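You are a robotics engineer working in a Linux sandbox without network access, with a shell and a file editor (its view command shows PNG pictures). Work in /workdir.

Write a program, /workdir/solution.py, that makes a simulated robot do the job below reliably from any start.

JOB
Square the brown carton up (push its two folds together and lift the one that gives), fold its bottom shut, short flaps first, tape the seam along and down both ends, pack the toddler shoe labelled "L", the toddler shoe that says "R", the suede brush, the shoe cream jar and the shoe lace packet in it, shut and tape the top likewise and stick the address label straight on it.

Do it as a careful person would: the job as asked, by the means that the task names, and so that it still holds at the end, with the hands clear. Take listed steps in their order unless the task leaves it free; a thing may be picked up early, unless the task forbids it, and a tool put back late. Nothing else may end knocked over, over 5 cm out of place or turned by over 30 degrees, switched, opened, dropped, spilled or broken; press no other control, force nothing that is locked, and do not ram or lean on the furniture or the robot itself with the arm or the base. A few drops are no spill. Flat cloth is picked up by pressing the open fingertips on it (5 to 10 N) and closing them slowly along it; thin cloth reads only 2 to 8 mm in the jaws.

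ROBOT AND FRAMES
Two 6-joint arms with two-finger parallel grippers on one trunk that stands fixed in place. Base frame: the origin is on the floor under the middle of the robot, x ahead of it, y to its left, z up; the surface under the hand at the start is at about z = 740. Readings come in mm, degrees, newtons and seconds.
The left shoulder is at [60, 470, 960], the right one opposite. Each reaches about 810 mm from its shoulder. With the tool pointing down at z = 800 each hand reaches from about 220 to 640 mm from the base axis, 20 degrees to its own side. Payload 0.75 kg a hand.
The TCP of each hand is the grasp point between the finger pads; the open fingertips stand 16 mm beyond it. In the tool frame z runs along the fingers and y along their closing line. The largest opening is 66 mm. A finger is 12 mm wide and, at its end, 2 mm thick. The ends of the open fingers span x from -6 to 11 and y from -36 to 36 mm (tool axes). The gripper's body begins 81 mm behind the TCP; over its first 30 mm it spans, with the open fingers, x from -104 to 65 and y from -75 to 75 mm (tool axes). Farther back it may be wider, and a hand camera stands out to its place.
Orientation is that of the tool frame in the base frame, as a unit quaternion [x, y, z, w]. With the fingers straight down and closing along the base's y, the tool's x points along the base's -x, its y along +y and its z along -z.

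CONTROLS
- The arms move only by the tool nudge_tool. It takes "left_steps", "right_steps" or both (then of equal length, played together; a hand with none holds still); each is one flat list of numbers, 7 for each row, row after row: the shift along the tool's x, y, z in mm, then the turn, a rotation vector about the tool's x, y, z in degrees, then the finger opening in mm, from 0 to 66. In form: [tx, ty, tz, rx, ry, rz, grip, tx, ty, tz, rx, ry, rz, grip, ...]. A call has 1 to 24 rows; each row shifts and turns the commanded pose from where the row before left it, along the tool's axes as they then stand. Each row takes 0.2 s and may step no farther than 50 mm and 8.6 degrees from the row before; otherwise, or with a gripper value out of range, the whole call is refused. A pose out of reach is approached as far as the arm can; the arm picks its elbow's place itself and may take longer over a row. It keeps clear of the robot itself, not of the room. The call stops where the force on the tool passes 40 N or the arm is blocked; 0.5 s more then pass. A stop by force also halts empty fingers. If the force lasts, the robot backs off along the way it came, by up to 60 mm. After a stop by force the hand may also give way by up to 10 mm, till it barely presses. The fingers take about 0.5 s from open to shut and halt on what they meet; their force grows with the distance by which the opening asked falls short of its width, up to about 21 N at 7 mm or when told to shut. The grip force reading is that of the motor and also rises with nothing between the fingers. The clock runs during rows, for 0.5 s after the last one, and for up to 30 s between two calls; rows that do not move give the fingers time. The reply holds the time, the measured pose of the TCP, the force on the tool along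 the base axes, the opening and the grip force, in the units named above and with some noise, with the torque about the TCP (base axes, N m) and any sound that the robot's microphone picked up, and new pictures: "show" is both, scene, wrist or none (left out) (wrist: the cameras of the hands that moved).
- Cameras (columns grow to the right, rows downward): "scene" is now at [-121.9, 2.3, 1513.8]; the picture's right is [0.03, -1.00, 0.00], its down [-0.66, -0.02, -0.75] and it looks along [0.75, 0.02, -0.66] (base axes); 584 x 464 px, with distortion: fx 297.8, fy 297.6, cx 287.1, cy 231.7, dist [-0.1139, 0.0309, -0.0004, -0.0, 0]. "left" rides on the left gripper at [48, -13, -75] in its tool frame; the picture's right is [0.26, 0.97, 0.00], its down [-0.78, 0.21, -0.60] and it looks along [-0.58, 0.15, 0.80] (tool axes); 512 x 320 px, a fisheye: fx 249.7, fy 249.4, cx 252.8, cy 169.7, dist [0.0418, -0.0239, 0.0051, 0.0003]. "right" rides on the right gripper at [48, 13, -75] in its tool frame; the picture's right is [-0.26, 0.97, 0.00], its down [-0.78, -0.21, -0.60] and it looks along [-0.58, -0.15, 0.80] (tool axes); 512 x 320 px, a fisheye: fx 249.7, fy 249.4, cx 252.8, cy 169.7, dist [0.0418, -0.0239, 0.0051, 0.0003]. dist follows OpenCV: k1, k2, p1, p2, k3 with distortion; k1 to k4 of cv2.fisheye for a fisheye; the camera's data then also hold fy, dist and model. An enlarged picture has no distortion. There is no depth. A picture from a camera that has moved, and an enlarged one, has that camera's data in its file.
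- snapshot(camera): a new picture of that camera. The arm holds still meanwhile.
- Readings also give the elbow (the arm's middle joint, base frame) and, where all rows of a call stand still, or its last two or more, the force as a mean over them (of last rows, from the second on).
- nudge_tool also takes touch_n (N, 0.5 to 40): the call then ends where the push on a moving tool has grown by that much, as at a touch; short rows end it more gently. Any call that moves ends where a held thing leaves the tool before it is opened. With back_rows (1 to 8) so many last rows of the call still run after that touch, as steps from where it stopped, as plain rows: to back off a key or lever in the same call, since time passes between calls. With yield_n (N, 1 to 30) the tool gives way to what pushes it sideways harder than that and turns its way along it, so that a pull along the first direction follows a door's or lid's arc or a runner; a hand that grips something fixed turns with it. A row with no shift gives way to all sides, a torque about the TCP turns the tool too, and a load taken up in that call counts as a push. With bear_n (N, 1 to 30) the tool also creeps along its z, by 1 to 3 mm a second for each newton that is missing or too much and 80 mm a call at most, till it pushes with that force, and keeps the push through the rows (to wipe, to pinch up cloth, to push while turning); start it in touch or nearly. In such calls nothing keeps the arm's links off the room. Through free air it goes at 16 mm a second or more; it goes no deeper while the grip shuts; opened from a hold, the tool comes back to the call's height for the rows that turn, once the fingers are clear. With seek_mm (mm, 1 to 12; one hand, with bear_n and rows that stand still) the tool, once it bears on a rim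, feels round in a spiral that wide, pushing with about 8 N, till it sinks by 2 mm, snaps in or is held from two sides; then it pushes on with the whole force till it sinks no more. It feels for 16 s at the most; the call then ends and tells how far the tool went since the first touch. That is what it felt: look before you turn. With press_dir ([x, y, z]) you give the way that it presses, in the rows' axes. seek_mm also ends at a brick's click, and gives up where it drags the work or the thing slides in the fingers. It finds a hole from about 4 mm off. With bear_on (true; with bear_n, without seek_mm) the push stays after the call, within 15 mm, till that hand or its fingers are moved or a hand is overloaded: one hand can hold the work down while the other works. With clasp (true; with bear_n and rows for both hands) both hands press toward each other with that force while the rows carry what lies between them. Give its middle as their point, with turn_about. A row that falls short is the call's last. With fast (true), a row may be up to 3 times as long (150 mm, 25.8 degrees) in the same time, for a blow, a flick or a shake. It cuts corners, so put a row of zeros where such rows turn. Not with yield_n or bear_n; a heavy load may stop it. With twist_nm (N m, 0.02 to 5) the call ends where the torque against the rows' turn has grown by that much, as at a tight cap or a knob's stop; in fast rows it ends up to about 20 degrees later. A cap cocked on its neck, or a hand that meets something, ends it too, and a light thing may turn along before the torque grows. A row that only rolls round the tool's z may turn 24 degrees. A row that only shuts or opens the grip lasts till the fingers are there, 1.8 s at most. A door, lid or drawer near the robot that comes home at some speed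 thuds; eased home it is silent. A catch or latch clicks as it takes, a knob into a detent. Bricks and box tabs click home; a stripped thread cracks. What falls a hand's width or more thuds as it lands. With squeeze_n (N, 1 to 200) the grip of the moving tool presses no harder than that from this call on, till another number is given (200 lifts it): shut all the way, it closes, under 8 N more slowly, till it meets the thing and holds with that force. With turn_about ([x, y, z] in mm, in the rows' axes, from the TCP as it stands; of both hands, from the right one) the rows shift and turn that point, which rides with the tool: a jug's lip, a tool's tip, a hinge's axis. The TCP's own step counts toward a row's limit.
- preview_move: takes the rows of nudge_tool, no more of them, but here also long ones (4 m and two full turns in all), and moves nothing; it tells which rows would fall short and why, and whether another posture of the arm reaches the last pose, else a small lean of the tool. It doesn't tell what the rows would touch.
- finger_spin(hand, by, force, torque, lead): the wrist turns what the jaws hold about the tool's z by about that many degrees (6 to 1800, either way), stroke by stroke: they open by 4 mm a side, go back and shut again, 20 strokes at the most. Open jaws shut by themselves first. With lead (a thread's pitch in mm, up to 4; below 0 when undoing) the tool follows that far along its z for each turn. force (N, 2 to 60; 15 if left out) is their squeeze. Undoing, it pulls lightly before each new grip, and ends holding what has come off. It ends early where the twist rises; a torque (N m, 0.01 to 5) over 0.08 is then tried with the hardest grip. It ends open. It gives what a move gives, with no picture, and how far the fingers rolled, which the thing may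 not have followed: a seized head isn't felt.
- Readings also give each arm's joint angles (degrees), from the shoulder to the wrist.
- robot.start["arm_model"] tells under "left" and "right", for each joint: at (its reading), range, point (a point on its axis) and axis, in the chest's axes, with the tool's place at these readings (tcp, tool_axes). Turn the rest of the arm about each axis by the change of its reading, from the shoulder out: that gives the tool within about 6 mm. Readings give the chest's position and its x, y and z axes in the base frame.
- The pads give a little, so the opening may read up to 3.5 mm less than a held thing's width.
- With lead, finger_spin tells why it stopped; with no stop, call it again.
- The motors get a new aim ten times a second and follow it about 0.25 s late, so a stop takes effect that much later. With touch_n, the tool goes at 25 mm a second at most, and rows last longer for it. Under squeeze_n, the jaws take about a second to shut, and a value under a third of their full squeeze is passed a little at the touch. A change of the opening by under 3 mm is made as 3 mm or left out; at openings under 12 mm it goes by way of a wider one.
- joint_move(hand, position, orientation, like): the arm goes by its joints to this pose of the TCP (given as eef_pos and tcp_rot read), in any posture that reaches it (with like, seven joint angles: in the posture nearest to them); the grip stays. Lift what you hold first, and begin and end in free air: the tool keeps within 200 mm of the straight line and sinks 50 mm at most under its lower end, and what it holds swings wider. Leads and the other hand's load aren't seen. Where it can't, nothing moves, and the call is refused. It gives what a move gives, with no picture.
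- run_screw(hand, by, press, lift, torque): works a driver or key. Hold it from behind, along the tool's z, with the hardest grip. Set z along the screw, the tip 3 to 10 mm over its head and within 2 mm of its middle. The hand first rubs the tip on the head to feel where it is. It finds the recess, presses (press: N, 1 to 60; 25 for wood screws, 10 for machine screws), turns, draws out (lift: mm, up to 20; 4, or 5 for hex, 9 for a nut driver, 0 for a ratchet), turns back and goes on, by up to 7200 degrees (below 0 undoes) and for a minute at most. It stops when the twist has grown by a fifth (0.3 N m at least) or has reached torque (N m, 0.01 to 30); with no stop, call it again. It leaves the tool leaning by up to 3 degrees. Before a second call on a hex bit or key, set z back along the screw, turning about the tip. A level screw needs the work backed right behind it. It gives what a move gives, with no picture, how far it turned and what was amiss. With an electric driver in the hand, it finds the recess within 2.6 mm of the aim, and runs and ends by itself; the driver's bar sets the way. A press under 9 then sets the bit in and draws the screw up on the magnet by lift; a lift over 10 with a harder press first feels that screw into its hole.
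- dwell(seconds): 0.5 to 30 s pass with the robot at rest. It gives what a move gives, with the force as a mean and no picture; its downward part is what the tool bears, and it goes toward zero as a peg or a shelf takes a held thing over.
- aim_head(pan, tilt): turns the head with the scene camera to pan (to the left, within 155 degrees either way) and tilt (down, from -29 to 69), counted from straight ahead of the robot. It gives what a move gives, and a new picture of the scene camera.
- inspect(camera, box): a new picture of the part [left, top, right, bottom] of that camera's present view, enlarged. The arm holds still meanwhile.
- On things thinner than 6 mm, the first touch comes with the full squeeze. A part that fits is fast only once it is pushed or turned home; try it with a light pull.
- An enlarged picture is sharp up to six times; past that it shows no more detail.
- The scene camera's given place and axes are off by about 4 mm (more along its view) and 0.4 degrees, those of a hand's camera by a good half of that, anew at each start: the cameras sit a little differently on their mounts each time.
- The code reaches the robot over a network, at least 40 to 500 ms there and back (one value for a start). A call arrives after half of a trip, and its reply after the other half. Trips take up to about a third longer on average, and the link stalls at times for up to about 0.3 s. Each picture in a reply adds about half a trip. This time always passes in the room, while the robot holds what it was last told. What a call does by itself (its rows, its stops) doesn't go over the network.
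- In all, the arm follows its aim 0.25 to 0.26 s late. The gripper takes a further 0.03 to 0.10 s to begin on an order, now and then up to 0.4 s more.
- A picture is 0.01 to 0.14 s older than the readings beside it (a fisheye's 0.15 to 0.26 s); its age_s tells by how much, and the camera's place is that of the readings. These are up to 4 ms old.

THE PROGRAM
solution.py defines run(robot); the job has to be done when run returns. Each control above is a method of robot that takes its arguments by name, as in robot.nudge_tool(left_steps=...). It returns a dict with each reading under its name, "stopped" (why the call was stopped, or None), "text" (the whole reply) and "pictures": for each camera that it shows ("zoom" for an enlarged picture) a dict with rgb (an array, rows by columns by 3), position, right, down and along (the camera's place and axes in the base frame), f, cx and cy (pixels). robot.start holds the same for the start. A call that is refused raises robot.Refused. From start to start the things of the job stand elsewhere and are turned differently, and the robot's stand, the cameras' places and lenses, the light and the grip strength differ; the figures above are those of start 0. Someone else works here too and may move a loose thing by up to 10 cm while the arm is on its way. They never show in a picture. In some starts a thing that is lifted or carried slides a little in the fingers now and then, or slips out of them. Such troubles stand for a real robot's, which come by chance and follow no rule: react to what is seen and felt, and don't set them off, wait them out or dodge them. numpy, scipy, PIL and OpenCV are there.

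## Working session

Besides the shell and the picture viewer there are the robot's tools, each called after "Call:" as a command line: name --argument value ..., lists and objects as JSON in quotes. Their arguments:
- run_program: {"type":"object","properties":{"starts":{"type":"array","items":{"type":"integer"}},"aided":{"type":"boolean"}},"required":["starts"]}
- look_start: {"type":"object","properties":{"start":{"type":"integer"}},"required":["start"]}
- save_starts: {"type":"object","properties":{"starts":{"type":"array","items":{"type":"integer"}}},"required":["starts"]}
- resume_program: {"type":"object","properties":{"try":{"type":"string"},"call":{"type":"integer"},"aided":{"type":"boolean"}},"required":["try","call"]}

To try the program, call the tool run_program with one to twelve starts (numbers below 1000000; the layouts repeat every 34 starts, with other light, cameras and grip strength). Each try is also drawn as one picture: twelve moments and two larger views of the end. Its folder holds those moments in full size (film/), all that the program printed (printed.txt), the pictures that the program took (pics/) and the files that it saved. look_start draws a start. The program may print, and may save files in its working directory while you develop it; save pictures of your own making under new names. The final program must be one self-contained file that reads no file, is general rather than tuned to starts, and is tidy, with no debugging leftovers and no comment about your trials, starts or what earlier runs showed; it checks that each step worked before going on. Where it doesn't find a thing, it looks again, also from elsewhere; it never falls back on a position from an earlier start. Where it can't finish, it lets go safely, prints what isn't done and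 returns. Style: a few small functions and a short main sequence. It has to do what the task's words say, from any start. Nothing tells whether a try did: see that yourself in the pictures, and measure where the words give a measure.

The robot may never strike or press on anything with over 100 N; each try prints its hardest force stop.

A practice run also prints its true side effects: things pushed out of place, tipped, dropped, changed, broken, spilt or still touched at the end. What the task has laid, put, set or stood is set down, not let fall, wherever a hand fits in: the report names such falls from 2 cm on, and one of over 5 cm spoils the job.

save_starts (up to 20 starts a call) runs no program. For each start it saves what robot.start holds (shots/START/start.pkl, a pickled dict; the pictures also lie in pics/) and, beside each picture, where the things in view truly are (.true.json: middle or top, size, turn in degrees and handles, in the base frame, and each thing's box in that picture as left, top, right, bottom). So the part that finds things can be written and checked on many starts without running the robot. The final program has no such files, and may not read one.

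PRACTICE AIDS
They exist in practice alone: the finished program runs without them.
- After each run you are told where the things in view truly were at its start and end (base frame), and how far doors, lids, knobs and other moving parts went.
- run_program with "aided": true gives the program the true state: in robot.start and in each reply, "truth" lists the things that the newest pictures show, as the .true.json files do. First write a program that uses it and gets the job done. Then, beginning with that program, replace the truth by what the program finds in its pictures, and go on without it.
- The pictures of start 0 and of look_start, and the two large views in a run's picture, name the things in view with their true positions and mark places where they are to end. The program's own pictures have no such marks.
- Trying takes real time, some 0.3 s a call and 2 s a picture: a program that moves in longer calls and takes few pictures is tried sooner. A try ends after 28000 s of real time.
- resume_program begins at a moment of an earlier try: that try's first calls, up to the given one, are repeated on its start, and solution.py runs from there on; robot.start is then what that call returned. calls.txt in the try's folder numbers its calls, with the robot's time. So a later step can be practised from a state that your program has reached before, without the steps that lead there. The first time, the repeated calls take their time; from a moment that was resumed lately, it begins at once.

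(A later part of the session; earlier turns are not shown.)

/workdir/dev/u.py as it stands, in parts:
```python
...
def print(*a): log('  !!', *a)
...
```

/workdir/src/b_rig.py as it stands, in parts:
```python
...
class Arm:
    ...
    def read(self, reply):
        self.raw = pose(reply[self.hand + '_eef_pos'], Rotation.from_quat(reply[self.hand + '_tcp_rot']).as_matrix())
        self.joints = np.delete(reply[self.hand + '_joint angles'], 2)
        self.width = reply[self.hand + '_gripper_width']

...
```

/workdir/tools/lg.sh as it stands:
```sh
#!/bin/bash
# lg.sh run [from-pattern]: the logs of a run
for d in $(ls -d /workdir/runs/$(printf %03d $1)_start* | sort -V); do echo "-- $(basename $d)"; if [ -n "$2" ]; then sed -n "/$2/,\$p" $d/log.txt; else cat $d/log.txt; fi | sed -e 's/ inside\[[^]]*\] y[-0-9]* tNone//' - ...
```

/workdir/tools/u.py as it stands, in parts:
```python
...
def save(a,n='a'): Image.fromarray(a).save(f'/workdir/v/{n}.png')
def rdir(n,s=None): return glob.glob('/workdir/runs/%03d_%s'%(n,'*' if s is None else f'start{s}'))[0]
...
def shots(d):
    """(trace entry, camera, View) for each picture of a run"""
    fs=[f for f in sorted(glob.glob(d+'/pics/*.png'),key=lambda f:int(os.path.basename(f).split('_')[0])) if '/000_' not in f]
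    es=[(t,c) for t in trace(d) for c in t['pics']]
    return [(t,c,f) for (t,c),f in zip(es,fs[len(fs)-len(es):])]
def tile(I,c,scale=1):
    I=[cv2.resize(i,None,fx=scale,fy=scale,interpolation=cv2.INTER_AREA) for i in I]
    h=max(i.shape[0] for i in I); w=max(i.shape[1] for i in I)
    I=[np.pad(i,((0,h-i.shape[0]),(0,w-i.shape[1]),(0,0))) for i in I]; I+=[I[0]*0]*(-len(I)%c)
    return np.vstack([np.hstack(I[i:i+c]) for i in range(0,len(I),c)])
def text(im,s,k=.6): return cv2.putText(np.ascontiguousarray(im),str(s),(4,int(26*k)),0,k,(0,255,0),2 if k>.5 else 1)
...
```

```bash
cd /workdir && tools/lg.sh 79; cat src/i_pack.py src/j_plan.py
```

```text
-- 079_start12
  !f ['_run_code', 'survey'] a 0.94 (451 96 0) moved 32 err [10.6 -3.2 -0.4]
  !f ['survey', 'look_at_carton'] a 0.94 (450 96 0) moved 1 err [ 9.6 -4.  -0.5]
   f ['survey', 'unmoved'] a 0.94 (441 100 0) moved 0 err [ 0.6  0.6 -0.2]
   n ['take_stock'] shoe (374 385 -3) new err [ 3.6  0.3 -3.2]
  !n ['take_stock'] other shoe (676 398 -68) new err [-0.   7.6  3.4]
   n ['take_stock'] brush (507 268 147) new err [2.3 3.5 1.2]
   n ['take_stock'] packet (609 264 90) new err [-1.4  3.6 -1.8]
   n ['take_stock'] jar (563 455 -3) new err [-0.5  5.6  0. ]
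   n ['take_stock'] gun (454 -297 5) new err [-0.1  0.6  0.1]
   n ['take_stock'] label (509 -450 0) new err [-1.2 -0.1 -0.4]
== survey call 33 t 55.6
   f ['lift_fold', 'unmoved'] a 0.88 (441 100 0) moved 0 err [ 0.6  0.7 -0.2]
     T square Lw=95 [444, 103, 752] y-90 t5
== square call 45 t 81.9
  !f ['true_up', 'look_at_carton'] a 0.59 (456 108 0) moved 17 err [13.   5.9 -0.3] [0 0 0 0] sh 0.9
   f ['confirm_flaps', 'confirm'] a 0.77 (456 99 -5) moved 9 err [ 2.3 -0.  -0.5] [0 0 0 0] sh 0.1
   f ['confirm_flaps', 'confirm'] a 0.87 (456 100 -5) moved 8 err [ 2.3  0.4 -0.7] [ 0 50  0  0] sh 0.1
== near call 56 t 104.0
   f ['true_up', 'look_at_carton'] a 0.94 (455 100 -5) moved 1 err [ 1.1  0.2 -0.6] [ 0 50  0  0] sh -2.0
   f ['true_up', 'look_at_carton'] a 0.86 (455 100 -5) moved 0 err [ 1.4  0.4 -0.8] [ 0 50  0  0] sh 0.9
   f ['confirm_flaps', 'confirm'] a 0.85 (460 103 -1) moved 6 err [ 1.7  0.4 -0.5] [ 0 50  0  0] sh 1.2
   f ['confirm_flaps', 'confirm'] a 0.88 (461 103 -2) moved 6 err [ 2.   0.3 -0.6] [ 0 50  0 50] sh 1.9
     T far Lb=52 Lw=86 Rb=46 Rw=86 [458, 103, 743] y-92 t1
== far call 73 t 137.7
   f ['stand_bottom_up', 'look_at_carton'] a 0.91 (461 104 -2) moved 1 err [3.2 1.9 0.3] [ 0 50  0 50] sh -4.4
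   f ['stand_up', 'unmoved'] a 0.89 (461 104 -2) moved 0 err [3.5 1.3 0.3] [ 0 50  0 50] sh -4.2
  !f ['stand_bottom_up', 'confirm'] a 0.14 (403 45 -19) moved 83 err [151.3   7.4 -80.8] [ 0 50  0 50] sh -3.1
   f ['stand_bottom_up', 'confirm'] a 0.81 (377 -13 62) moved 4 err [1.2 2.7 0.2] [ 0 50  0 50] sh -4.8
     T stand Lb=52 Lw=86 Rb=46 [339, -92, 876] y-28 t90
== stand call 95 t 174.6
   f ['sink_shorts', 'unmoved'] a 0.80 (380 -14 63) moved 3 err [ 1.1 -0.3  0.6] [ 0 50  0 50] sh -1.5
   f ['confirm_flaps', 'confirm'] a 0.80 (374 -14 63) moved 3 err [ 0.9  1.7 -0.2] [ 0 50  0 50] sh -3.0
   f ['confirm_flaps', 'confirm'] a 0.80 (374 -14 63) moved 3 err [ 1.   1.4 -0.2] [ 0 68  0 75] sh -3.0
== shorts1 call 108 t 199.4
   f ['fold_right_long', 'unmoved'] a 0.83 (375 -14 63) moved 1 err [ 1.4  0.3 -0.4] [ 0 68  0 75] sh -2.7
   f ['confirm_flaps', 'confirm'] a 0.63 (375 -22 62) moved 8 err [ 1.1  3.6 -0. ] [ 0 68  0 75] sh -3.5
   f ['confirm_flaps', 'confirm'] a 0.75 (375 -24 62) moved 10 err [0.2 2.3 0.3] [ 0 88 48 86] sh -2.8
== long1 call 126 t 238.1
   f ['fold_left_long', 'unmoved'] a 0.75 (376 -24 62) moved 0 err [0.2 1.9 0.3] [ 0 88 48 86] sh -2.7
   f ['confirm_flaps', 'confirm'] a 0.69 (376 -19 62) moved 5 err [ 0.3  3.1 -0.7] [ 0 88 48 86] sh -3.2
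   f ['confirm_flaps', 'confirm'] a 0.90 (377 -19 62) moved 5 err [ 0.7  2.4 -0.7] [90 90 90 90] sh -3.0
   n ['look_closely'] gun (453 -296 5) moved 1 err [-1.5  1.6  0.5]
   heard snap w 22.6
   f ['confirm_flaps', 'confirm'] a 0.82 (381 -25 63) moved 7 err [ 0.5  3.4 -0.2] [47 85 47 85] sh -1.5
   f ['confirm_flaps', 'confirm'] a 0.76 (382 -25 63) moved 7 err [ 1.   2.9 -0.3] [90 90 90 90] sh -1.5
  !! Trouble while trying to shut and tape the bottom: the tape does not hold the flaps
   f ['_run_code', 'look_at_carton'] a 0.81 (381 -25 63) moved 0 err [ 0.5  3.3 -0.2] [47 85 47 85] sh -1.4
   f ['fold_left_long', 'unmoved'] a 0.83 (382 -26 63) moved 0 err [ 0.4  2.8 -0.2] [47 85 47 85] sh -1.2
  !f ['confirm_flaps', 'confirm'] a 0.56 (375 -27 63) moved 6 err [ 0.1  8.1 -0.6] [47 85 47 85] sh -3.6
   f ['confirm_flaps', 'confirm'] a 0.72 (379 -28 64) moved 3 err [ 0.6  3.9 -0.4] [90 90 90 90] sh -2.0
  !n ['look_closely'] gun (473 -290 6) moved 21 err [-0.2  1.6  0.6]
   #213 STOP ['seal', 'roll_tape', 'roll', 'move'] stopped in row 4 (right hand): the force on the tool passed its limit at 40 N
  !! Trouble while trying to shut and tape the bottom: stopped in row 4 (right hand): the force on the tool passed its limit at 40 N
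  !f ['_run_code', 'look_at_carton'] a 0.77 (333 35 54) moved 79 err [ 1.7  2.3 -0. ] [47 85 47 85] sh -3.0
   > carry
   f ['carry', 'unmoved'] a 0.77 (332 36 54) moved 0 err [1.7 2.8 0.2] [47 85 47 85] sh -3.2
   f ['in_reach', 'look_at_carton'] a 0.82 (378 -9 64) moved 3 err [ 0.9  3.4 -0.3] [47 85 47 85] sh -3.5
   f ['fold_left_long', 'unmoved'] a 0.84 (378 -10 64) moved 0 err [ 0.8  2.9 -0.3] [47 85 47 85] sh -3.3
  !f ['confirm_flaps', 'confirm'] a 0.56 (377 -12 64) moved 2 err [ 0.3  3.4 -0.4] [47 85 47 85] sh -3.2
   f ['confirm_flaps', 'confirm'] a 0.70 (378 -11 64) moved 2 err [ 1.1  2.6 -0.4] [90 90 90 90] sh -3.0
  !! Trouble while trying to shut and tape the bottom: the gun is not where it was
  !f ['_run_code', 'look_at_carton'] a 0.83 (386 25 62) moved 38 err [1.  2.  0.1] [47 85 47 85] sh -2.7
   > carry
   f ['carry', 'unmoved'] a 0.84 (386 25 62) moved 0 err [1.1 2.2 0.2] [47 85 47 85] sh -2.8
   f ['in_reach', 'look_at_carton'] a 0.86 (374 -7 63) moved 2 err [ 1.2  2.7 -0.1] [47 85 47 85] sh -3.1
   f ['fold_left_long', 'unmoved'] a 0.87 (374 -7 63) moved 0 err [ 1.1  2.7 -0.2] [47 85 47 85] sh -3.1
  !f ['confirm_flaps', 'confirm'] a 0.55 (371 -10 63) moved 4 err [-0.1  4.6 -0. ] [47 85 47 85] sh -3.4
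   f ['confirm_flaps', 'confirm'] a 0.70 (372 -10 63) moved 3 err [ 0.6  3.3 -0.1] [90 90 90 90] sh -2.9
   n ['take_stock'] label (509 -450 0) moved 0 err [-1.4 -0.2 -0.4]
   n ['take_stock'] label (510 -450 0) moved 0 err [-0.9 -0.7 -0.1]
   n ['take_stock'] label (509 -450 0) moved 0 err [-1.3 -0.3 -0.2]
   n ['take_stock'] gun (575 -163 42) new err 
  !! Trouble while trying to shut and tape the bottom: the gun is not where it was
GAVE UP tape1
== end call 297 t 588.0


# ---------------------------------------------------------------- packing

GOODS = {'shoe': (130, 56, 44), 'brush': (95, 34, 28), 'packet': (75, 40, 22), 'jar': (52, 52, 38)}


def thing_box(kind, place):
    length, width, height = GOODS[kind]
    return box(place, (-length / 2, -width / 2, 0), (length / 2, width / 2, height))


def grasp(kind, lean=0):
    """The hand on a thing, leaning back along its length by that much more than it will in the carton."""
    tip, el = {'shoe': ((-22, 0, 16), 76), 'jar': ((0, 0, 7), 90)}.get(kind, ((14, 0, 7), 90))
    return point(tip, 0, el - lean)


def nearing(kind, place, lean):
    """The hand's way to a thing, from where its camera sees it well."""
    hand = place @ grasp(kind, lean)
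    return [peering(1, raised(place, 20)[:3, 3], 165, hand), raised(hand, 45), hand]


def plan_grasp(rig, name):
    """The best way to take the thing: (merit, its pose as the hand takes it, lean)."""
    kind, place = kind_of(name), rig.places[name]
    merit = lambda way: min(ease(rig, 'left', nearing(kind, *way), 66, least=-6), 14) - abs(way[1]) * 0.4
    turns = range(0, 360, 20) if kind == 'jar' else (0, 180)
    with rig.without(name):
        way = max(((place @ turn(UP, a), lean) for a in turns for lean in range(-15, 16, 5)), key=merit)
        return merit(way), *way


def slot(kind, packed):
    """The shoes lie side by side at the far end; the small things fill the near end from its sides to its middle."""
    if kind == 'shoe':
        return 36 - 72 * packed.count('shoe'), -46
    widths = [GOODS[k][1] for k in packed + [kind] if k != 'shoe']
    across = (widths[-1] / 2 - 72, 72 - widths[-1] / 2, (widths[0] - widths[min(1, len(widths) - 1)]) / 2)[len(widths) - 1]
    return across, 54 if kind == 'jar' else 67


def lowering(work, kind, t, s, lean):
    """The hand's way down into the carton; it is tilted so that its body stays in the middle of the opening."""
    tilt = -0.46 * t
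    rim = GOODS[kind][1] / 2 * abs(sin(tilt)) + GOODS[kind][0] / 2.5 * abs(sin(lean))
    hand = lambda share, h, lean: work @ move_by(t * share, s * share, h) @ turn(LEFT, tilt * share) @ turn(UP, -90) @ grasp(kind, lean)
    return [hand(0.3, 165, 10), hand(1, 48 + rim, 0), hand(1, -27 + rim, 0), hand(1, -47 + rim, 0)]


def pick(rig, name, place, lean):
    """Takes the thing as it lies at a last close look, and gives the hand's pose there."""
    kind = kind_of(name)
    rig.go('left', densely(nearing(kind, place, lean)), grip=66)
    seen = look_closely(rig, 'left', name)
    turned_by = wrap(yaw_of(seen) - yaw_of(place), 180) * (kind != 'jar')
    expect(abs(turned_by) < 20, f'the {kind} has been turned')
    hand = spot(*seen[:2, 3], yaw_of(place) + turned_by) @ grasp(kind, lean)
    rig.move(left=raised(hand, 55))
    rig.settle('left')
    rig.move(left=hand, speed=80)
    rig.settle('left')
    expect(holds(rig.jaws('left', 0), kind), f'the {kind} is not in the fingers')
    note(rig, name)
    rig.left.cargo = at(inv(grasp(kind, lean)), corners([thing_box(kind, pose())], 40))
    return hand


def holds(width, kind):
    return GOODS[kind][1] * 0.55 < width < GOODS[kind][1] + 6


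def set_down(rig, kind, way):
    """Follows the way with a thing in the fingers, lets it go at the end and comes back."""
    rig.go('left', densely(way))
    for t in way[1:-1]:
        rig.move(left=t, speed=100)
        rig.settle('left')
    rig.move(left=way[-1], speed=40, rest=1)
    expect(holds(rig.left.width, kind), f'the {kind} has slipped out of the fingers')
    rig.jaws('left', min(rig.left.width + 12, 66))
    rig.left.cargo = np.zeros((0, 3))
    rig.move(left=way[-3::-1], speed=120)


def drawings(kind, place):
    """Ways to draw a thing toward the left shoulder, pinched at its near end or raked from behind: (cost, (pinch, hand, end))."""
    length, width, height = GOODS[kind]
    home = bearing(place[:3, 3] - shoulder(1))
    along = home + wrap(yaw_of(place) - home, 180) * (kind != 'jar')
    for el, skew, pull in product(range(36, 66, 4), (-14, 0, 14), (60, 100)):
        cost, way = (100 - pull) / 14 + abs(skew) / 14, turn(UP, home + skew)[:3, 0] * -pull
        hand = spot(*place[:2, 3], along) @ point((37 - length / 2, 0, 8), skew, el)
        yield cost, (True, hand, shifted(hand, way))
        c, s = abs(cos(along - home - skew)), abs(sin(along - home - skew)) + 1e-9
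        behind = min(length / 2 * c + width / 2 * s, (width / 2 + 28 * c) / s) + 9 + 13 * cos(el) / sin(el)
        tip = at(spot(*place[:2, 3], home + skew), (behind, 0, height - 13))
        yield cost + 1, (False, point(tip, home + skew, el), point(tip + way, home + skew, el + pull / 5))


def draw_in(rig, name):
    """Draws a thing that lies too far off to where the hand can take it from above."""
    kind, place = kind_of(name), look_at(rig, 'left', name)
    opening = lambda pinch: 66 if pinch else 44
    path = lambda hand, end: densely([raised(hand, 60), hand, end, raised(end, 60)], 2)

    def eases(way):
        pinch, hand, end = way
        yield ease(rig, 'left', path(hand, end), opening(pinch), least=-6)
        yield clear_of_things(rig, corners([thing_box(kind, shifted(place, (end - hand)[:3, 3] * (1, 1, 0)))], 20)) + 5

    with rig.without(name):
        pinch, hand, end = way = best_place(list(drawings(kind, place)), eases)
        expect(min(eases(way)) > -3, f'the {kind} is out of reach')
    rig.go('left', path(hand, end), grip=opening(pinch))
    rig.move(left=raised(hand, 50), speed=60)
    rig.settle('left')
    rig.move(left=hand, speed=50)
    rig.settle('left')
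    note(rig, name)
    expect(not pinch or holds(rig.jaws('left', 0), kind), f'the {kind} is not in the fingers')
    rig.move(left=end, speed=50, rest=1)
    rig.jaws('left', opening(pinch))
    rig.move(left=[shifted(end, (hand - end)[:3, 3] * 0.06 + 12 * UP), raised(end, 90)], speed=90)


# ---------------------------------------------------------------- the address label

LABEL_HIGH = 75


def on_label(az, h=0, dx=0, pitch=8):
    """The fingers on the corner of the label's near end, in the label's frame."""
    return move_by(dx - 37, -17, h) @ turn(LEFT, pitch) @ point((0, 0, 0), az, 0, 90)


def peeling(label, az):
    hand = label @ point((-37, -17, 0), az, 8, 90)
    pulled = lambda out, h: shifted(hand, h * UP - out * label[:3, 0])
    return [raised(back(hand, 60), 90), back(hand, 50), hand, pulled(25, 6), pulled(50, 60), pulled(0, 120)]


def laying(goal, az):
    """The hand's way down to the lid, and out from under the label."""
    down = [goal @ on_label(az, *key) for key in ((62, 8, 10), (44, 8, 10), (25, 3, 12), (8, 0, 14))]
    return down + [goal @ move_by(4, -34) @ on_label(az, 13, 0, 14), goal @ move_by(4, -50) @ on_label(az, 100, 0, 14)]


def dab(goal, x, y=0, h=0):
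    return point(at(goal, (x, y, h)), -88, 52)


def plan_label(rig, label, work):
    """Where the label goes, along the seam or else across it, and from which side it is pinched: (goal, azimuth)."""
    def eases(plan):
        goal, az = plan
        yield clear_of_things(rig, np.vstack([at(t, GRIPPER_POINTS) for t in laying(goal, az)])) + 3
        yield room(1, [dab(goal, 25, 0, 90), dab(goal, 48, -22), dab(goal, -48, -22)]) + 3
        yield room(-1, densely(peeling(label, az) + laying(goal, az), 2)) + 3
        with rig.without('label'):
            yield ease(rig, 'right', peeling(label, az), 26)
    goals = [(cost + abs(s) / 16, work @ move_by(t, s, LID) @ turn(UP, yaw))
             for cost, t, yaw in ((0, -42, -90), (7, -22, 0)) for s in range(-50, 26, 15)]
    return best_place([(cost + abs(az - 50) / 15, (goal, az)) for cost, goal in goals for az in range(10, 91, 10)], eases)


def take_label(rig, label, goal, az):
    way = peeling(label, az) + laying(goal, az)[:1]
    rig.go('right', densely(way + laying(goal, az)[1:]), grip=26)
    rig.move(right=way[1])
    rig.settle('right')
    rig.move(right=way[2], speed=50)
    rig.settle('right')
    rig.jaws('right', 0)
    rig.move(right=way[3], speed=25)
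    rig.move(right=way[4:], speed=90)
    peek(rig, 'right', 'label held')


def lay_label(rig, goal, az):
    """Lowers the label's drooping end on the lid, pins it, draws the fingers out from under the other end and smooths it down."""
    press = lambda *spots: [rig.left.pushing(dab(goal, *xy), -8 * UP) for xy in spots]
    way = laying(goal, az)
    rig.settle('right')
    rig.move(right=way[1:4], speed=30)
    rig.go('left', [dab(goal, 25, 0, 90), dab(goal, 25), dab(goal, 50, -20), dab(goal, -50)], grip=0)
    rig.move(left=dab(goal, 25, 0, 15))
    rig.settle('left')
    rig.move(left=press((25, 0)), speed=30, rest=1)
    rig.jaws('right', 14)
    rig.move(right=way[4], speed=30)
    rig.move(right=way[5])
    rig.park('right')
    rig.move(left=press((48, 0), (0, 0), (-48, 0), (-48, 22), (48, 22), (48, -22), (-48, -22)), speed=60)
    rig.move(left=dab(goal, -48, 0, 120))


# ---------------------------------------------------------------- where to work

def clear_of_things(rig, points):
    return distance(points, sum(rig.blocks.values(), [STAND]))


def ease(rig, hand, path, width=0, hold=pose(), cargo=(), least=0):
    """The least room that this way of the hand, or of the cargo it holds, has to joint limits (degrees) and to things (mm)."""
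    points = np.vstack([at(hold, hand_points(width)), np.reshape(cargo, (-1, 3))])
    return min(room(SIDE[hand], [t @ hold for t in path]), clear_of_things(rig, np.vstack([at(t, points) for t in path])) - least)


def shutting_eases(rig, work):
    """The room for each of the tightest moves that shut and tape the carton where it stands."""
    yield clear_of_things(rig, corners(panels(work, flaps(), flaps(-8, -8, -8, -8)), 25)) - 12
    for keys in (NEAR_END + CUT, [OVER_FAR_END] + FAR_END + FAR_CORNER + [(0, 0, 12)]):
        yield ease(rig, 'right', [gun_at(work, *key) for key in keys], 22, on_gun(), GUN_POINTS, -4)
    for hand, side in SIDE.items():
        yield ease(rig, hand, [on_short(work, side, a) for a in (30, 70, 124)])
        yield ease(rig, hand, [on_long_edge(work, side, a) for a in (0, 45, 90)])
    yield ease(rig, 'left', [wedge(work, 10, 60, 14), wedge(work, 0, -35)], 66)


def turning_eases(rig, high, low):
    for hand, side in SIDE.items():
        way = [raised(clasp(turned(high, low, a), side, a, 25 * (a % 180 == 0)), -20 * (a == 180)) for a in range(0, 181, 20)]
        yield ease(rig, hand, way, 66 * (side > 0))
    yield room(1, lowering(low, 'shoe', -36, -46, 0)) + 4
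    yield from shutting_eases(rig, low)


def lying_eases(rig, flat, work):
    """The room for each of the moves that square the flat carton and stand it up at the place."""
    yield clear_of_things(rig, corners([flat_box(flat), box(flat, (-137, -124, 0), (137, 124, 177))], 25)) - 5
    yield ease(rig, 'left', [at_left_fold(flat, a, 7) for a in (0, 64, 90)], least=-6)
    yield ease(rig, 'right', [at_right_fold(flat, a, 9 * (a == 0)) for a in range(0, 89, 22)], 60, least=-2)
    for hand, side in SIDE.items():
        yield ease(rig, hand, lying_short(flat, side)[::3] + lying_short(flat, side)[-1:], least=-5)
    yield ease(rig, 'left', [on_tube(flat)])
    yield ease(rig, 'left', before_flap(flat), 40)
    yield ease(rig, 'left', raising(flat, work), 0, PINCH, shell((-88, -123, -137), (88, 123, 0), 45))


def best_place(places, eases):
    """The place whose least ease, less its cost, is greatest; places are (cost, pose)."""
    best, top = None, -np.inf
    for cost, place in sorted(places, key=lambda p: p[0]):
        merit = 15 - cost
        for value in eases(place) if merit > top else ():
            merit = min(merit, value - cost)
            if merit <= top:
                break
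        if merit > top:
            best, top = place, merit
    return best


def choose_work_place(rig, height, usual, eases):
    places = [(abs(x - usual[0]) / 15 + abs(y - usual[1]) / 30 + abs(yaw - 62) / 3, spot(x, y, yaw, height))
              for x, y, yaw in product(range(345, 416, 10), range(-55, 126, 15), range(46, 71, 4))]
    with rig.without('carton'):
        return best_place(places, eases)


def choose_flat_place(rig, flat, work):
    """Where to square the carton: where it lies if there is room enough."""
    places = [(0, flat)] + [(9 + abs(x - 400) / 40 + abs(dy) / 30 + abs(yaw - yaw_of(flat)) / 10, spot(x, flat[1, 3] + dy, yaw))
                            for x, dy, yaw in product(range(370, 491, 15), range(-60, 41, 10), range(-10, 21, 5))]
    with rig.without('carton'):
        return best_place(places, lambda place: lying_eases(rig, place, work))
```

View /workdir/runs/079_start12/film.png

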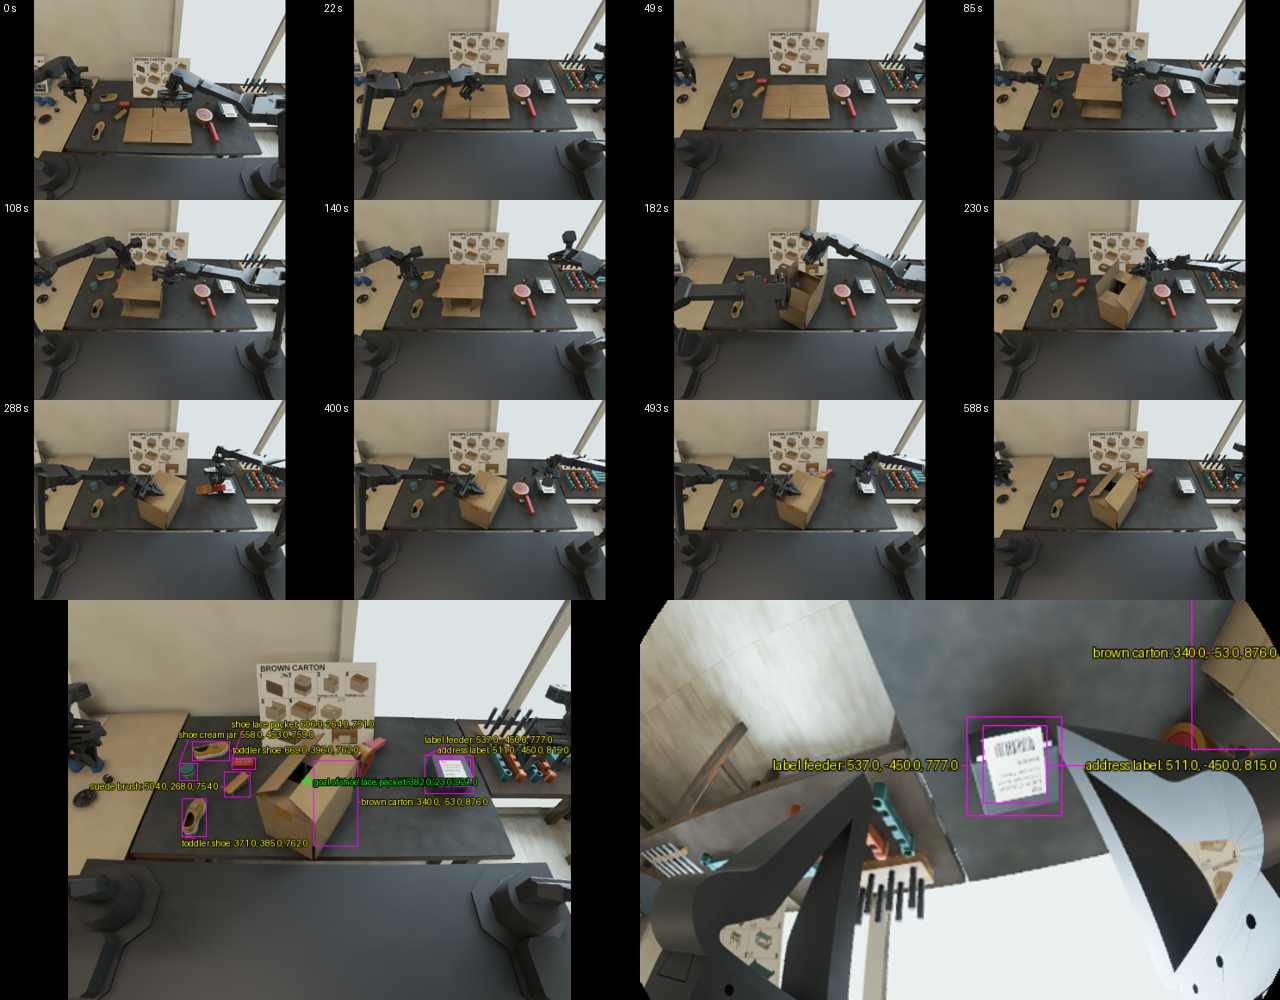

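```bash
cd /workdir && cat tools/u.py tools/tv.py tools/ds.py | head -120; ls runs/079_start12 runs/079_start12/pics | head -80; python3 tools/tv.py 79 12 140 185 | cut -c1-220
```

```text
"""helpers for the src/ generation"""
import sys,json,pickle,glob,os,time
from PIL import Image
exec(compile(''.join(open(p).read() for p in sorted(glob.glob('/workdir/src/*.py'))),'src','exec'))
np.set_printoptions(precision=1,suppress=True,linewidth=200)
def load(path):
    path=path.replace('.png','').replace('.json','')
    d=json.load(open(path+'.json')); d['rgb']=np.array(Image.open(path+'.png').convert('RGB'))
    return View(d)
def save(a,n='a'): Image.fromarray(a).save(f'/workdir/v/{n}.png')
def rdir(n,s=None): return glob.glob('/workdir/runs/%03d_%s'%(n,'*' if s is None else f'start{s}'))[0]
def rdirs(n): return sorted(glob.glob('/workdir/runs/%03d_*'%n),key=lambda d:int(d.split('start')[1]))
def trace(d): return pickle.load(open(d+'/trace.pkl','rb'))
def shots(d):
    """(trace entry, camera, View) for each picture of a run"""
    fs=[f for f in sorted(glob.glob(d+'/pics/*.png'),key=lambda f:int(os.path.basename(f).split('_')[0])) if '/000_' not in f]
    es=[(t,c) for t in trace(d) for c in t['pics']]
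    return [(t,c,f) for (t,c),f in zip(es,fs[len(fs)-len(es):])]
def tile(I,c,scale=1):
    I=[cv2.resize(i,None,fx=scale,fy=scale,interpolation=cv2.INTER_AREA) for i in I]
    h=max(i.shape[0] for i in I); w=max(i.shape[1] for i in I)
    I=[np.pad(i,((0,h-i.shape[0]),(0,w-i.shape[1]),(0,0))) for i in I]; I+=[I[0]*0]*(-len(I)%c)
    return np.vstack([np.hstack(I[i:i+c]) for i in range(0,len(I),c)])
def text(im,s,k=.6): return cv2.putText(np.ascontiguousarray(im),str(s),(4,int(26*k)),0,k,(0,255,0),2 if k>.5 else 1)
def things(s):
    out={}
    for c in ('scene','left','right'):
        for t in json.load(open(f'/workdir/shots/{s}/pics/000_{c}.true.json'))['things']:
            n=t['name']
            if n=='toddler shoe' and n in out and out[n]['centre']!=t['centre']: n='toddler shoe2'
            out.setdefault(n,t)
    return out
"""tv.py run start from to: calls with each moved hand's offset from its aim (calibrated-free), joint deviation and the truth"""
exec(open('/workdir/tools/u.py').read())
d=rdir(int(sys.argv[1]),sys.argv[2]); T=trace(d); a,b=map(int,sys.argv[3:5]); last=None
def fl(tr):
    o=[]
    for t in tr:
        if 'carton' in t['name'] and 'inside' not in t['name']:
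            n=t['name'][13:].replace(' flap','').replace('back','K').replace('front','F').replace('left','L').replace('right','R').replace(' bottom','b').replace(' top','t').replace(' wall','w')
            if 'now' not in t: o.append('%s y%.0f t%s'%([int(x) for x in t['centre']],t['yaw'],t['tilt']))
            elif abs(t['now'])>=1 and n not in('Kw','Rw'): o.append('%s=%.0f'%(n,t['now']))
    return ' '.join(sorted(o))
for e in T:
    if a<=e['n']<=b:
        s='%d %s %s'%(e['n'],e['name'][:5],'/'.join(x for x in e['at'] if x not in('move','dev_main') and not x.startswith('st_'))[-22:]); r=e['r']
        for h,side in SIDE.items():
            if h+'_eef_pos' in r and (last is None or e['n']==a or size(e['q'][h]-last['q'][h])>1e-6 or r['stopped']):
                q=np.delete(r[h+'_joint angles'],2); off=(arm_frames(side,q)[-1]-arm_frames(side,e['q'][h])[-1])[:3,3]
                s+=' |%s %s off %s F %s q3 %d q5 %d'%(h[0],e['aim'][h][:3,3].astype(int),off.round().astype(int),np.round(r[h+'_contact_force']).astype(int),q[2],q[4])
        print(s.replace('[ ','[').replace('  ',' ').replace('  ',' '),fl(r.get('truth',[])) if e['pics'] else '',r.get('heard') or '',(r.get('stopped') or '')[:90])
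    last=e
"""tagged zooms with their truth"""
exec(open('/workdir/tools/u.py').read())
def view_of(e,cam,f):
    v=load(f); hm,arms=e['rig']
    if cam in SIDE:
        a=object.__new__(Arm); a.side=SIDE[cam]; a.zero,a.shift,a.mount,j,w=arms[cam]
        v.pose=a.error(j)@v.pose@a.mount; hide_fingers(v,a.side,w); return v
    v.pose=v.pose@hm
    for h,(z,s,m,j,w) in arms.items():
        for frame,half in arm_boxes(SIDE[h],j+z,w): v.hide(at(frame,shell(-half-4,half+4,999)))
    return v
def tagged(runs,tags):
    for r in runs:
        for d in rdirs(r):
            if not os.path.exists(d+'/trace.pkl'): continue
            for e,c,f in shots(d):
                if e.get('tag') in tags and 'rig' in e: yield os.path.basename(d).replace('start',''),e,view_of(e,c,f)
def carton_truth(e):
    T={t['name'][13:]:t for t in e['r'].get('truth',[]) if t['name'].startswith('brown carton')}
    return T
EXPECT={'held':(flaps(),flaps()),'left short':(flaps(near=50),flaps()),'held2':(flaps(near=50),flaps()),'both shorts':(flaps(near=50,far=50),flaps()),'stood':(flaps(near=50,far=50),flaps()),
 'sunk':(flaps(near=68,far=75),None),'right long':(flaps(48,88,0,86),None),'shut':(SHUT,None),'taped':(SHUT,None),'flipped':(flaps(),SHUT),'packing':(flaps(),SHUT),'packed':(flaps(),SHUT),'labelled':(SHUT,SHUT)}
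def true_state(e):
    """(level place, attitude, shear, upper, lower) or None"""
    T=carton_truth(e); g=e['guess']; tag=e['tag']
    if '' not in T: return None
    a=(T.get('left wall') or T.get('right wall') or {}).get('now') or 180-T.get('back wall',{}).get('now',92.3)
    now=lambda n:T.get(n+' flap',{}).get('now',np.nan); t=T['']
    if tag in ('held','left short','held2','both shorts'):
        return spot(*t['centre'][:2],t['yaw']+90),LYING,a-90,flaps(now('front bottom'),now('left bottom'),now('back bottom'),now('right bottom')),flaps()
    h=g[2,3]-TABLE; yaw=yaw_of(g)+wrap(t['yaw']+90-yaw_of(g),180); W=spot(*t['centre'][:2],yaw)@move_by(86.7)
    if h>100: return W,move_by(z=h),a-90,flaps(now('front bottom'),now('left bottom'),now('back bottom'),now('right bottom')),flaps()
    return W,move_by(z=h),90-a,flaps(now('front top'),now('right top'),now('back top'),now('left top')),SHUT
runs/079_start12:
calls.txt
film
film.png
log.txt
pics
printed.txt
solution.py
states.pkl
trace.pkl

runs/079_start12/pics:
000_left.json
000_left.png
000_right.json
000_right.png
000_scene.json
000_scene.png
003_scene.json
003_scene.png
004_zoom.json
004_zoom.png
005_zoom.json
005_zoom.png
007_left.json
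007_left.png
010_left.json
010_left.png
013_left.json
013_left.png
016_left.json
016_left.png
019_left.json
019_left.png
023_right.json
023_right.png
026_right.json
026_right.png
029_right.json
029_right.png
032_right.json
032_right.png
034_right.json
034_right.png
037_zoom.json
037_zoom.png
038_zoom.json
038_zoom.png
039_zoom.json
039_zoom.png
045_zoom.json
045_zoom.png
058_zoom.json
058_zoom.png
070_zoom.json
070_zoom.png
082_zoom.json
082_zoom.png
084_zoom.json
084_zoom.png
092_zoom.json
092_zoom.png
094_zoom.json
094_zoom.png
100_zoom.json
100_zoom.png
118_zoom.json
118_zoom.png
123_zoom.json
123_zoom.png
133_zoom.json
133_zoom.png
142_zoom.json
142_zoom.png
154_zoom.json
154_zoom.png
161_zoom.json
161_zoom.png
170_zoom.json
170_zoom.png
140 joint t_gun/look_at/go/swing |l [334 -8 922] off [0 -4 14] F [-2 4 11] q3 96 q5 -59 |r [473 -343 926] off [1 0 0] F [-5 -2 1] q3 108 q5 44   
141 nudge ook_closely/dev_f/snap Fb=90 Kb=90 Lb=90 Lw=88 Rb=90 [340, -98, 876] y-27 t90  
142 joint eal/grasp_gun/go/swing |r [356 -320 841] off [1 1 1] F [4 4 -2] q3 145 q5 17   
143 nudge sp_gun/peek/dev_f/snap Fb=90 Kb=90 Lb=90 Lw=88 Rb=90 [340, -98, 876] y-27 t90  
144 nudge attempt/seal/grasp_gun |r [378 -318 810] off [-1 1 2] F [-6 -1 3] q3 142 q5 17   
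145 nudge seal/grasp_gun/settle   
146 nudge attempt/seal/grasp_gun |r [408 -315 768] off [2 1 2] F [-2 -1 4] q3 136 q5 18   
147 nudge seal/grasp_gun/settle   
148 nudge seal/grasp_gun/settle   
149 nudge seal/grasp_gun/jaws   
150 nudge ft_gun/peek/dev_f/snap Fb=90 Kb=90 Lb=90 Lw=88 Rb=90 [340, -98, 876] y-28 t90  
151 nudge attempt/seal/lift_gun |r [415 -315 917] off [1 -1 -2] F [-8 -2 -4] q3 86 q5 90   
152 nudge attempt/seal/lift_gun |r [565 -117 1153] off [0 0 3] F [-12 -7 -10] q3 46 q5 65   
153 nudge seal/lift_gun/settle   
154 nudge seal/lift_gun/settle   
155 nudge ft_gun/peek/dev_f/snap Fb=90 Kb=90 Lb=90 Lw=88 Rb=90 [340, -99, 876] y-28 t90  
156 nudge seal/roll_tape/roll |r [602 -137 1079] off [0 0 -3] F [-10 -3 -6] q3 41 q5 71   
157 nudge seal/roll_tape/roll |r [542 -105 1079] off [10 -11 -2] F [19 3 -2] q3 63 q5 60  rip 
158 nudge seal/roll_tape/roll |r [542 -105 1101] off [9 -8 5] F [3 -3 -9] q3 58 q5 63   
159 nudge seal/roll_tape/roll |r [465 -65 1141] off [0 -1 0] F [11 9 0] q3 76 q5 41   
160 nudge seal/roll_tape/roll |r [386 -26 1110] off [2 -5 30] F [6 4 11] q3 85 q5 35  snap 
161 nudge attempt/seal/roll_tape |l [417 37 964] off [0 2 -1] F [-8 5 -1] q3 78 q5 -73   
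162 nudge attempt/seal/roll_tape |l [417 37 925] off [3 -2 14] F [2 -2 13] q3 79 q5 -70   
163 nudge seal/roll_tape/roll |r [274 32 1111] off [5 -1 29] F [0 -8 8] q3 84 q5 39   
164 nudge seal/roll_tape/roll |r [94 129 998] off [0 -1 0] F [ 4 -12 -2] q3 69 q5 77  rip, rip 
165 nudge seal/roll_tape/roll   
166 nudge seal/roll_tape/roll |r [125 113 998] off [-9 1 2] F [-7 14 -7] q3 78 q5 73  rip 
167 nudge seal/roll_tape/roll |r [135 108 989] off [-8 1 2] F [-7 13 -6] q3 81 q5 70   
168 nudge seal/roll_tape/roll |r [194 77 1066] off [-5 2 0] F [-4 13 -4] q3 87 q5 48   
169 nudge seal/roll_tape/roll |r [327 7 1193] off [2 1 3] F [0 0 -8] q3 72 q5 48   
170 nudge attempt/seal/roll_tape |l [482 161 1059] off [-4 -2 6] F [-9 2 -3] q3 65 q5 -94   
171 nudge l_tape/peek/dev_f/snap Fb=52 Kb=53 Lb=88 Lw=90 Rb=88 [345, -105, 876] y-27 t90 snap 
172 nudge attempt/seal/put_gun |r [415 -315 942] off [63 92 109] F [1 2 -2] q3 54 q5 103   
173 nudge attempt/seal/put_gun   
174 nudge seal/put_gun/settle   
175 nudge seal/put_gun/settle   
176 nudge attempt/seal/put_gun |r [415 -315 917] off [2 0 0] F [2 1 4] q3 86 q5 89   
177 nudge attempt/seal/put_gun |r [408 -315 768] off [12 3 19] F [-4 -5 25] q3 136 q5 21   
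178 nudge ut_gun/let_gun_go/jaws   
179 nudge eal/put_gun/let_gun_go |r [349 -321 848] off [0 0 1] F [7 3 -2] q3 147 q5 18   
180 joint seal/park/go/swing |r [297 -490 1075] off [-1 0 1] F [1 0 -5] q3 114 q5 84   
181 inspe aps/confirm/dev_f/zoom Fb=53 Kb=53 Lb=88 Lw=90 Rb=88 [345, -105, 876] y-27 t90  
182 joint withdraw/park/go/swing |l [620 399 1266] off [0 0 -1] F [9 -2 0] q3 91 q5 -6   
183 joint withdraw/park/go/swing |l [297 490 1075] off [-1 0 2] F [6 -1 2] q3 117 q5 81   
184 joint withdraw/park/go/swing   
185 inspe k_at_carton/dev_f/zoom Fb=53 [345, -105, 876] y-27 t90  
```

```bash
cd /workdir && cat > tools/sh.py <<'E'
"""sh.py run start n1 n2 ...: tiles the pictures of those calls (or all with a tag)"""
exec(open('/workdir/tools/u.py').read())
d=rdir(int(sys.argv[1]),sys.argv[2]); want=sys.argv[3:]; I=[]
for e,c,f in shots(d):
    if str(e['n']) in want or e.get('tag') in want:
        im=np.array(Image.open(f).convert('RGB')); k=min(1,520/im.shape[1]); im=cv2.resize(im,None,fx=k,fy=k,interpolation=cv2.INTER_AREA)
        I.append(text(im,f"{e['n']} {e.get('tag')}"))
save(tile(I,min(3,len(I)))); print(len(I))
E
python3 tools/sh.py 79 12 143 150 155 171 181 185
```

```text
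6
```

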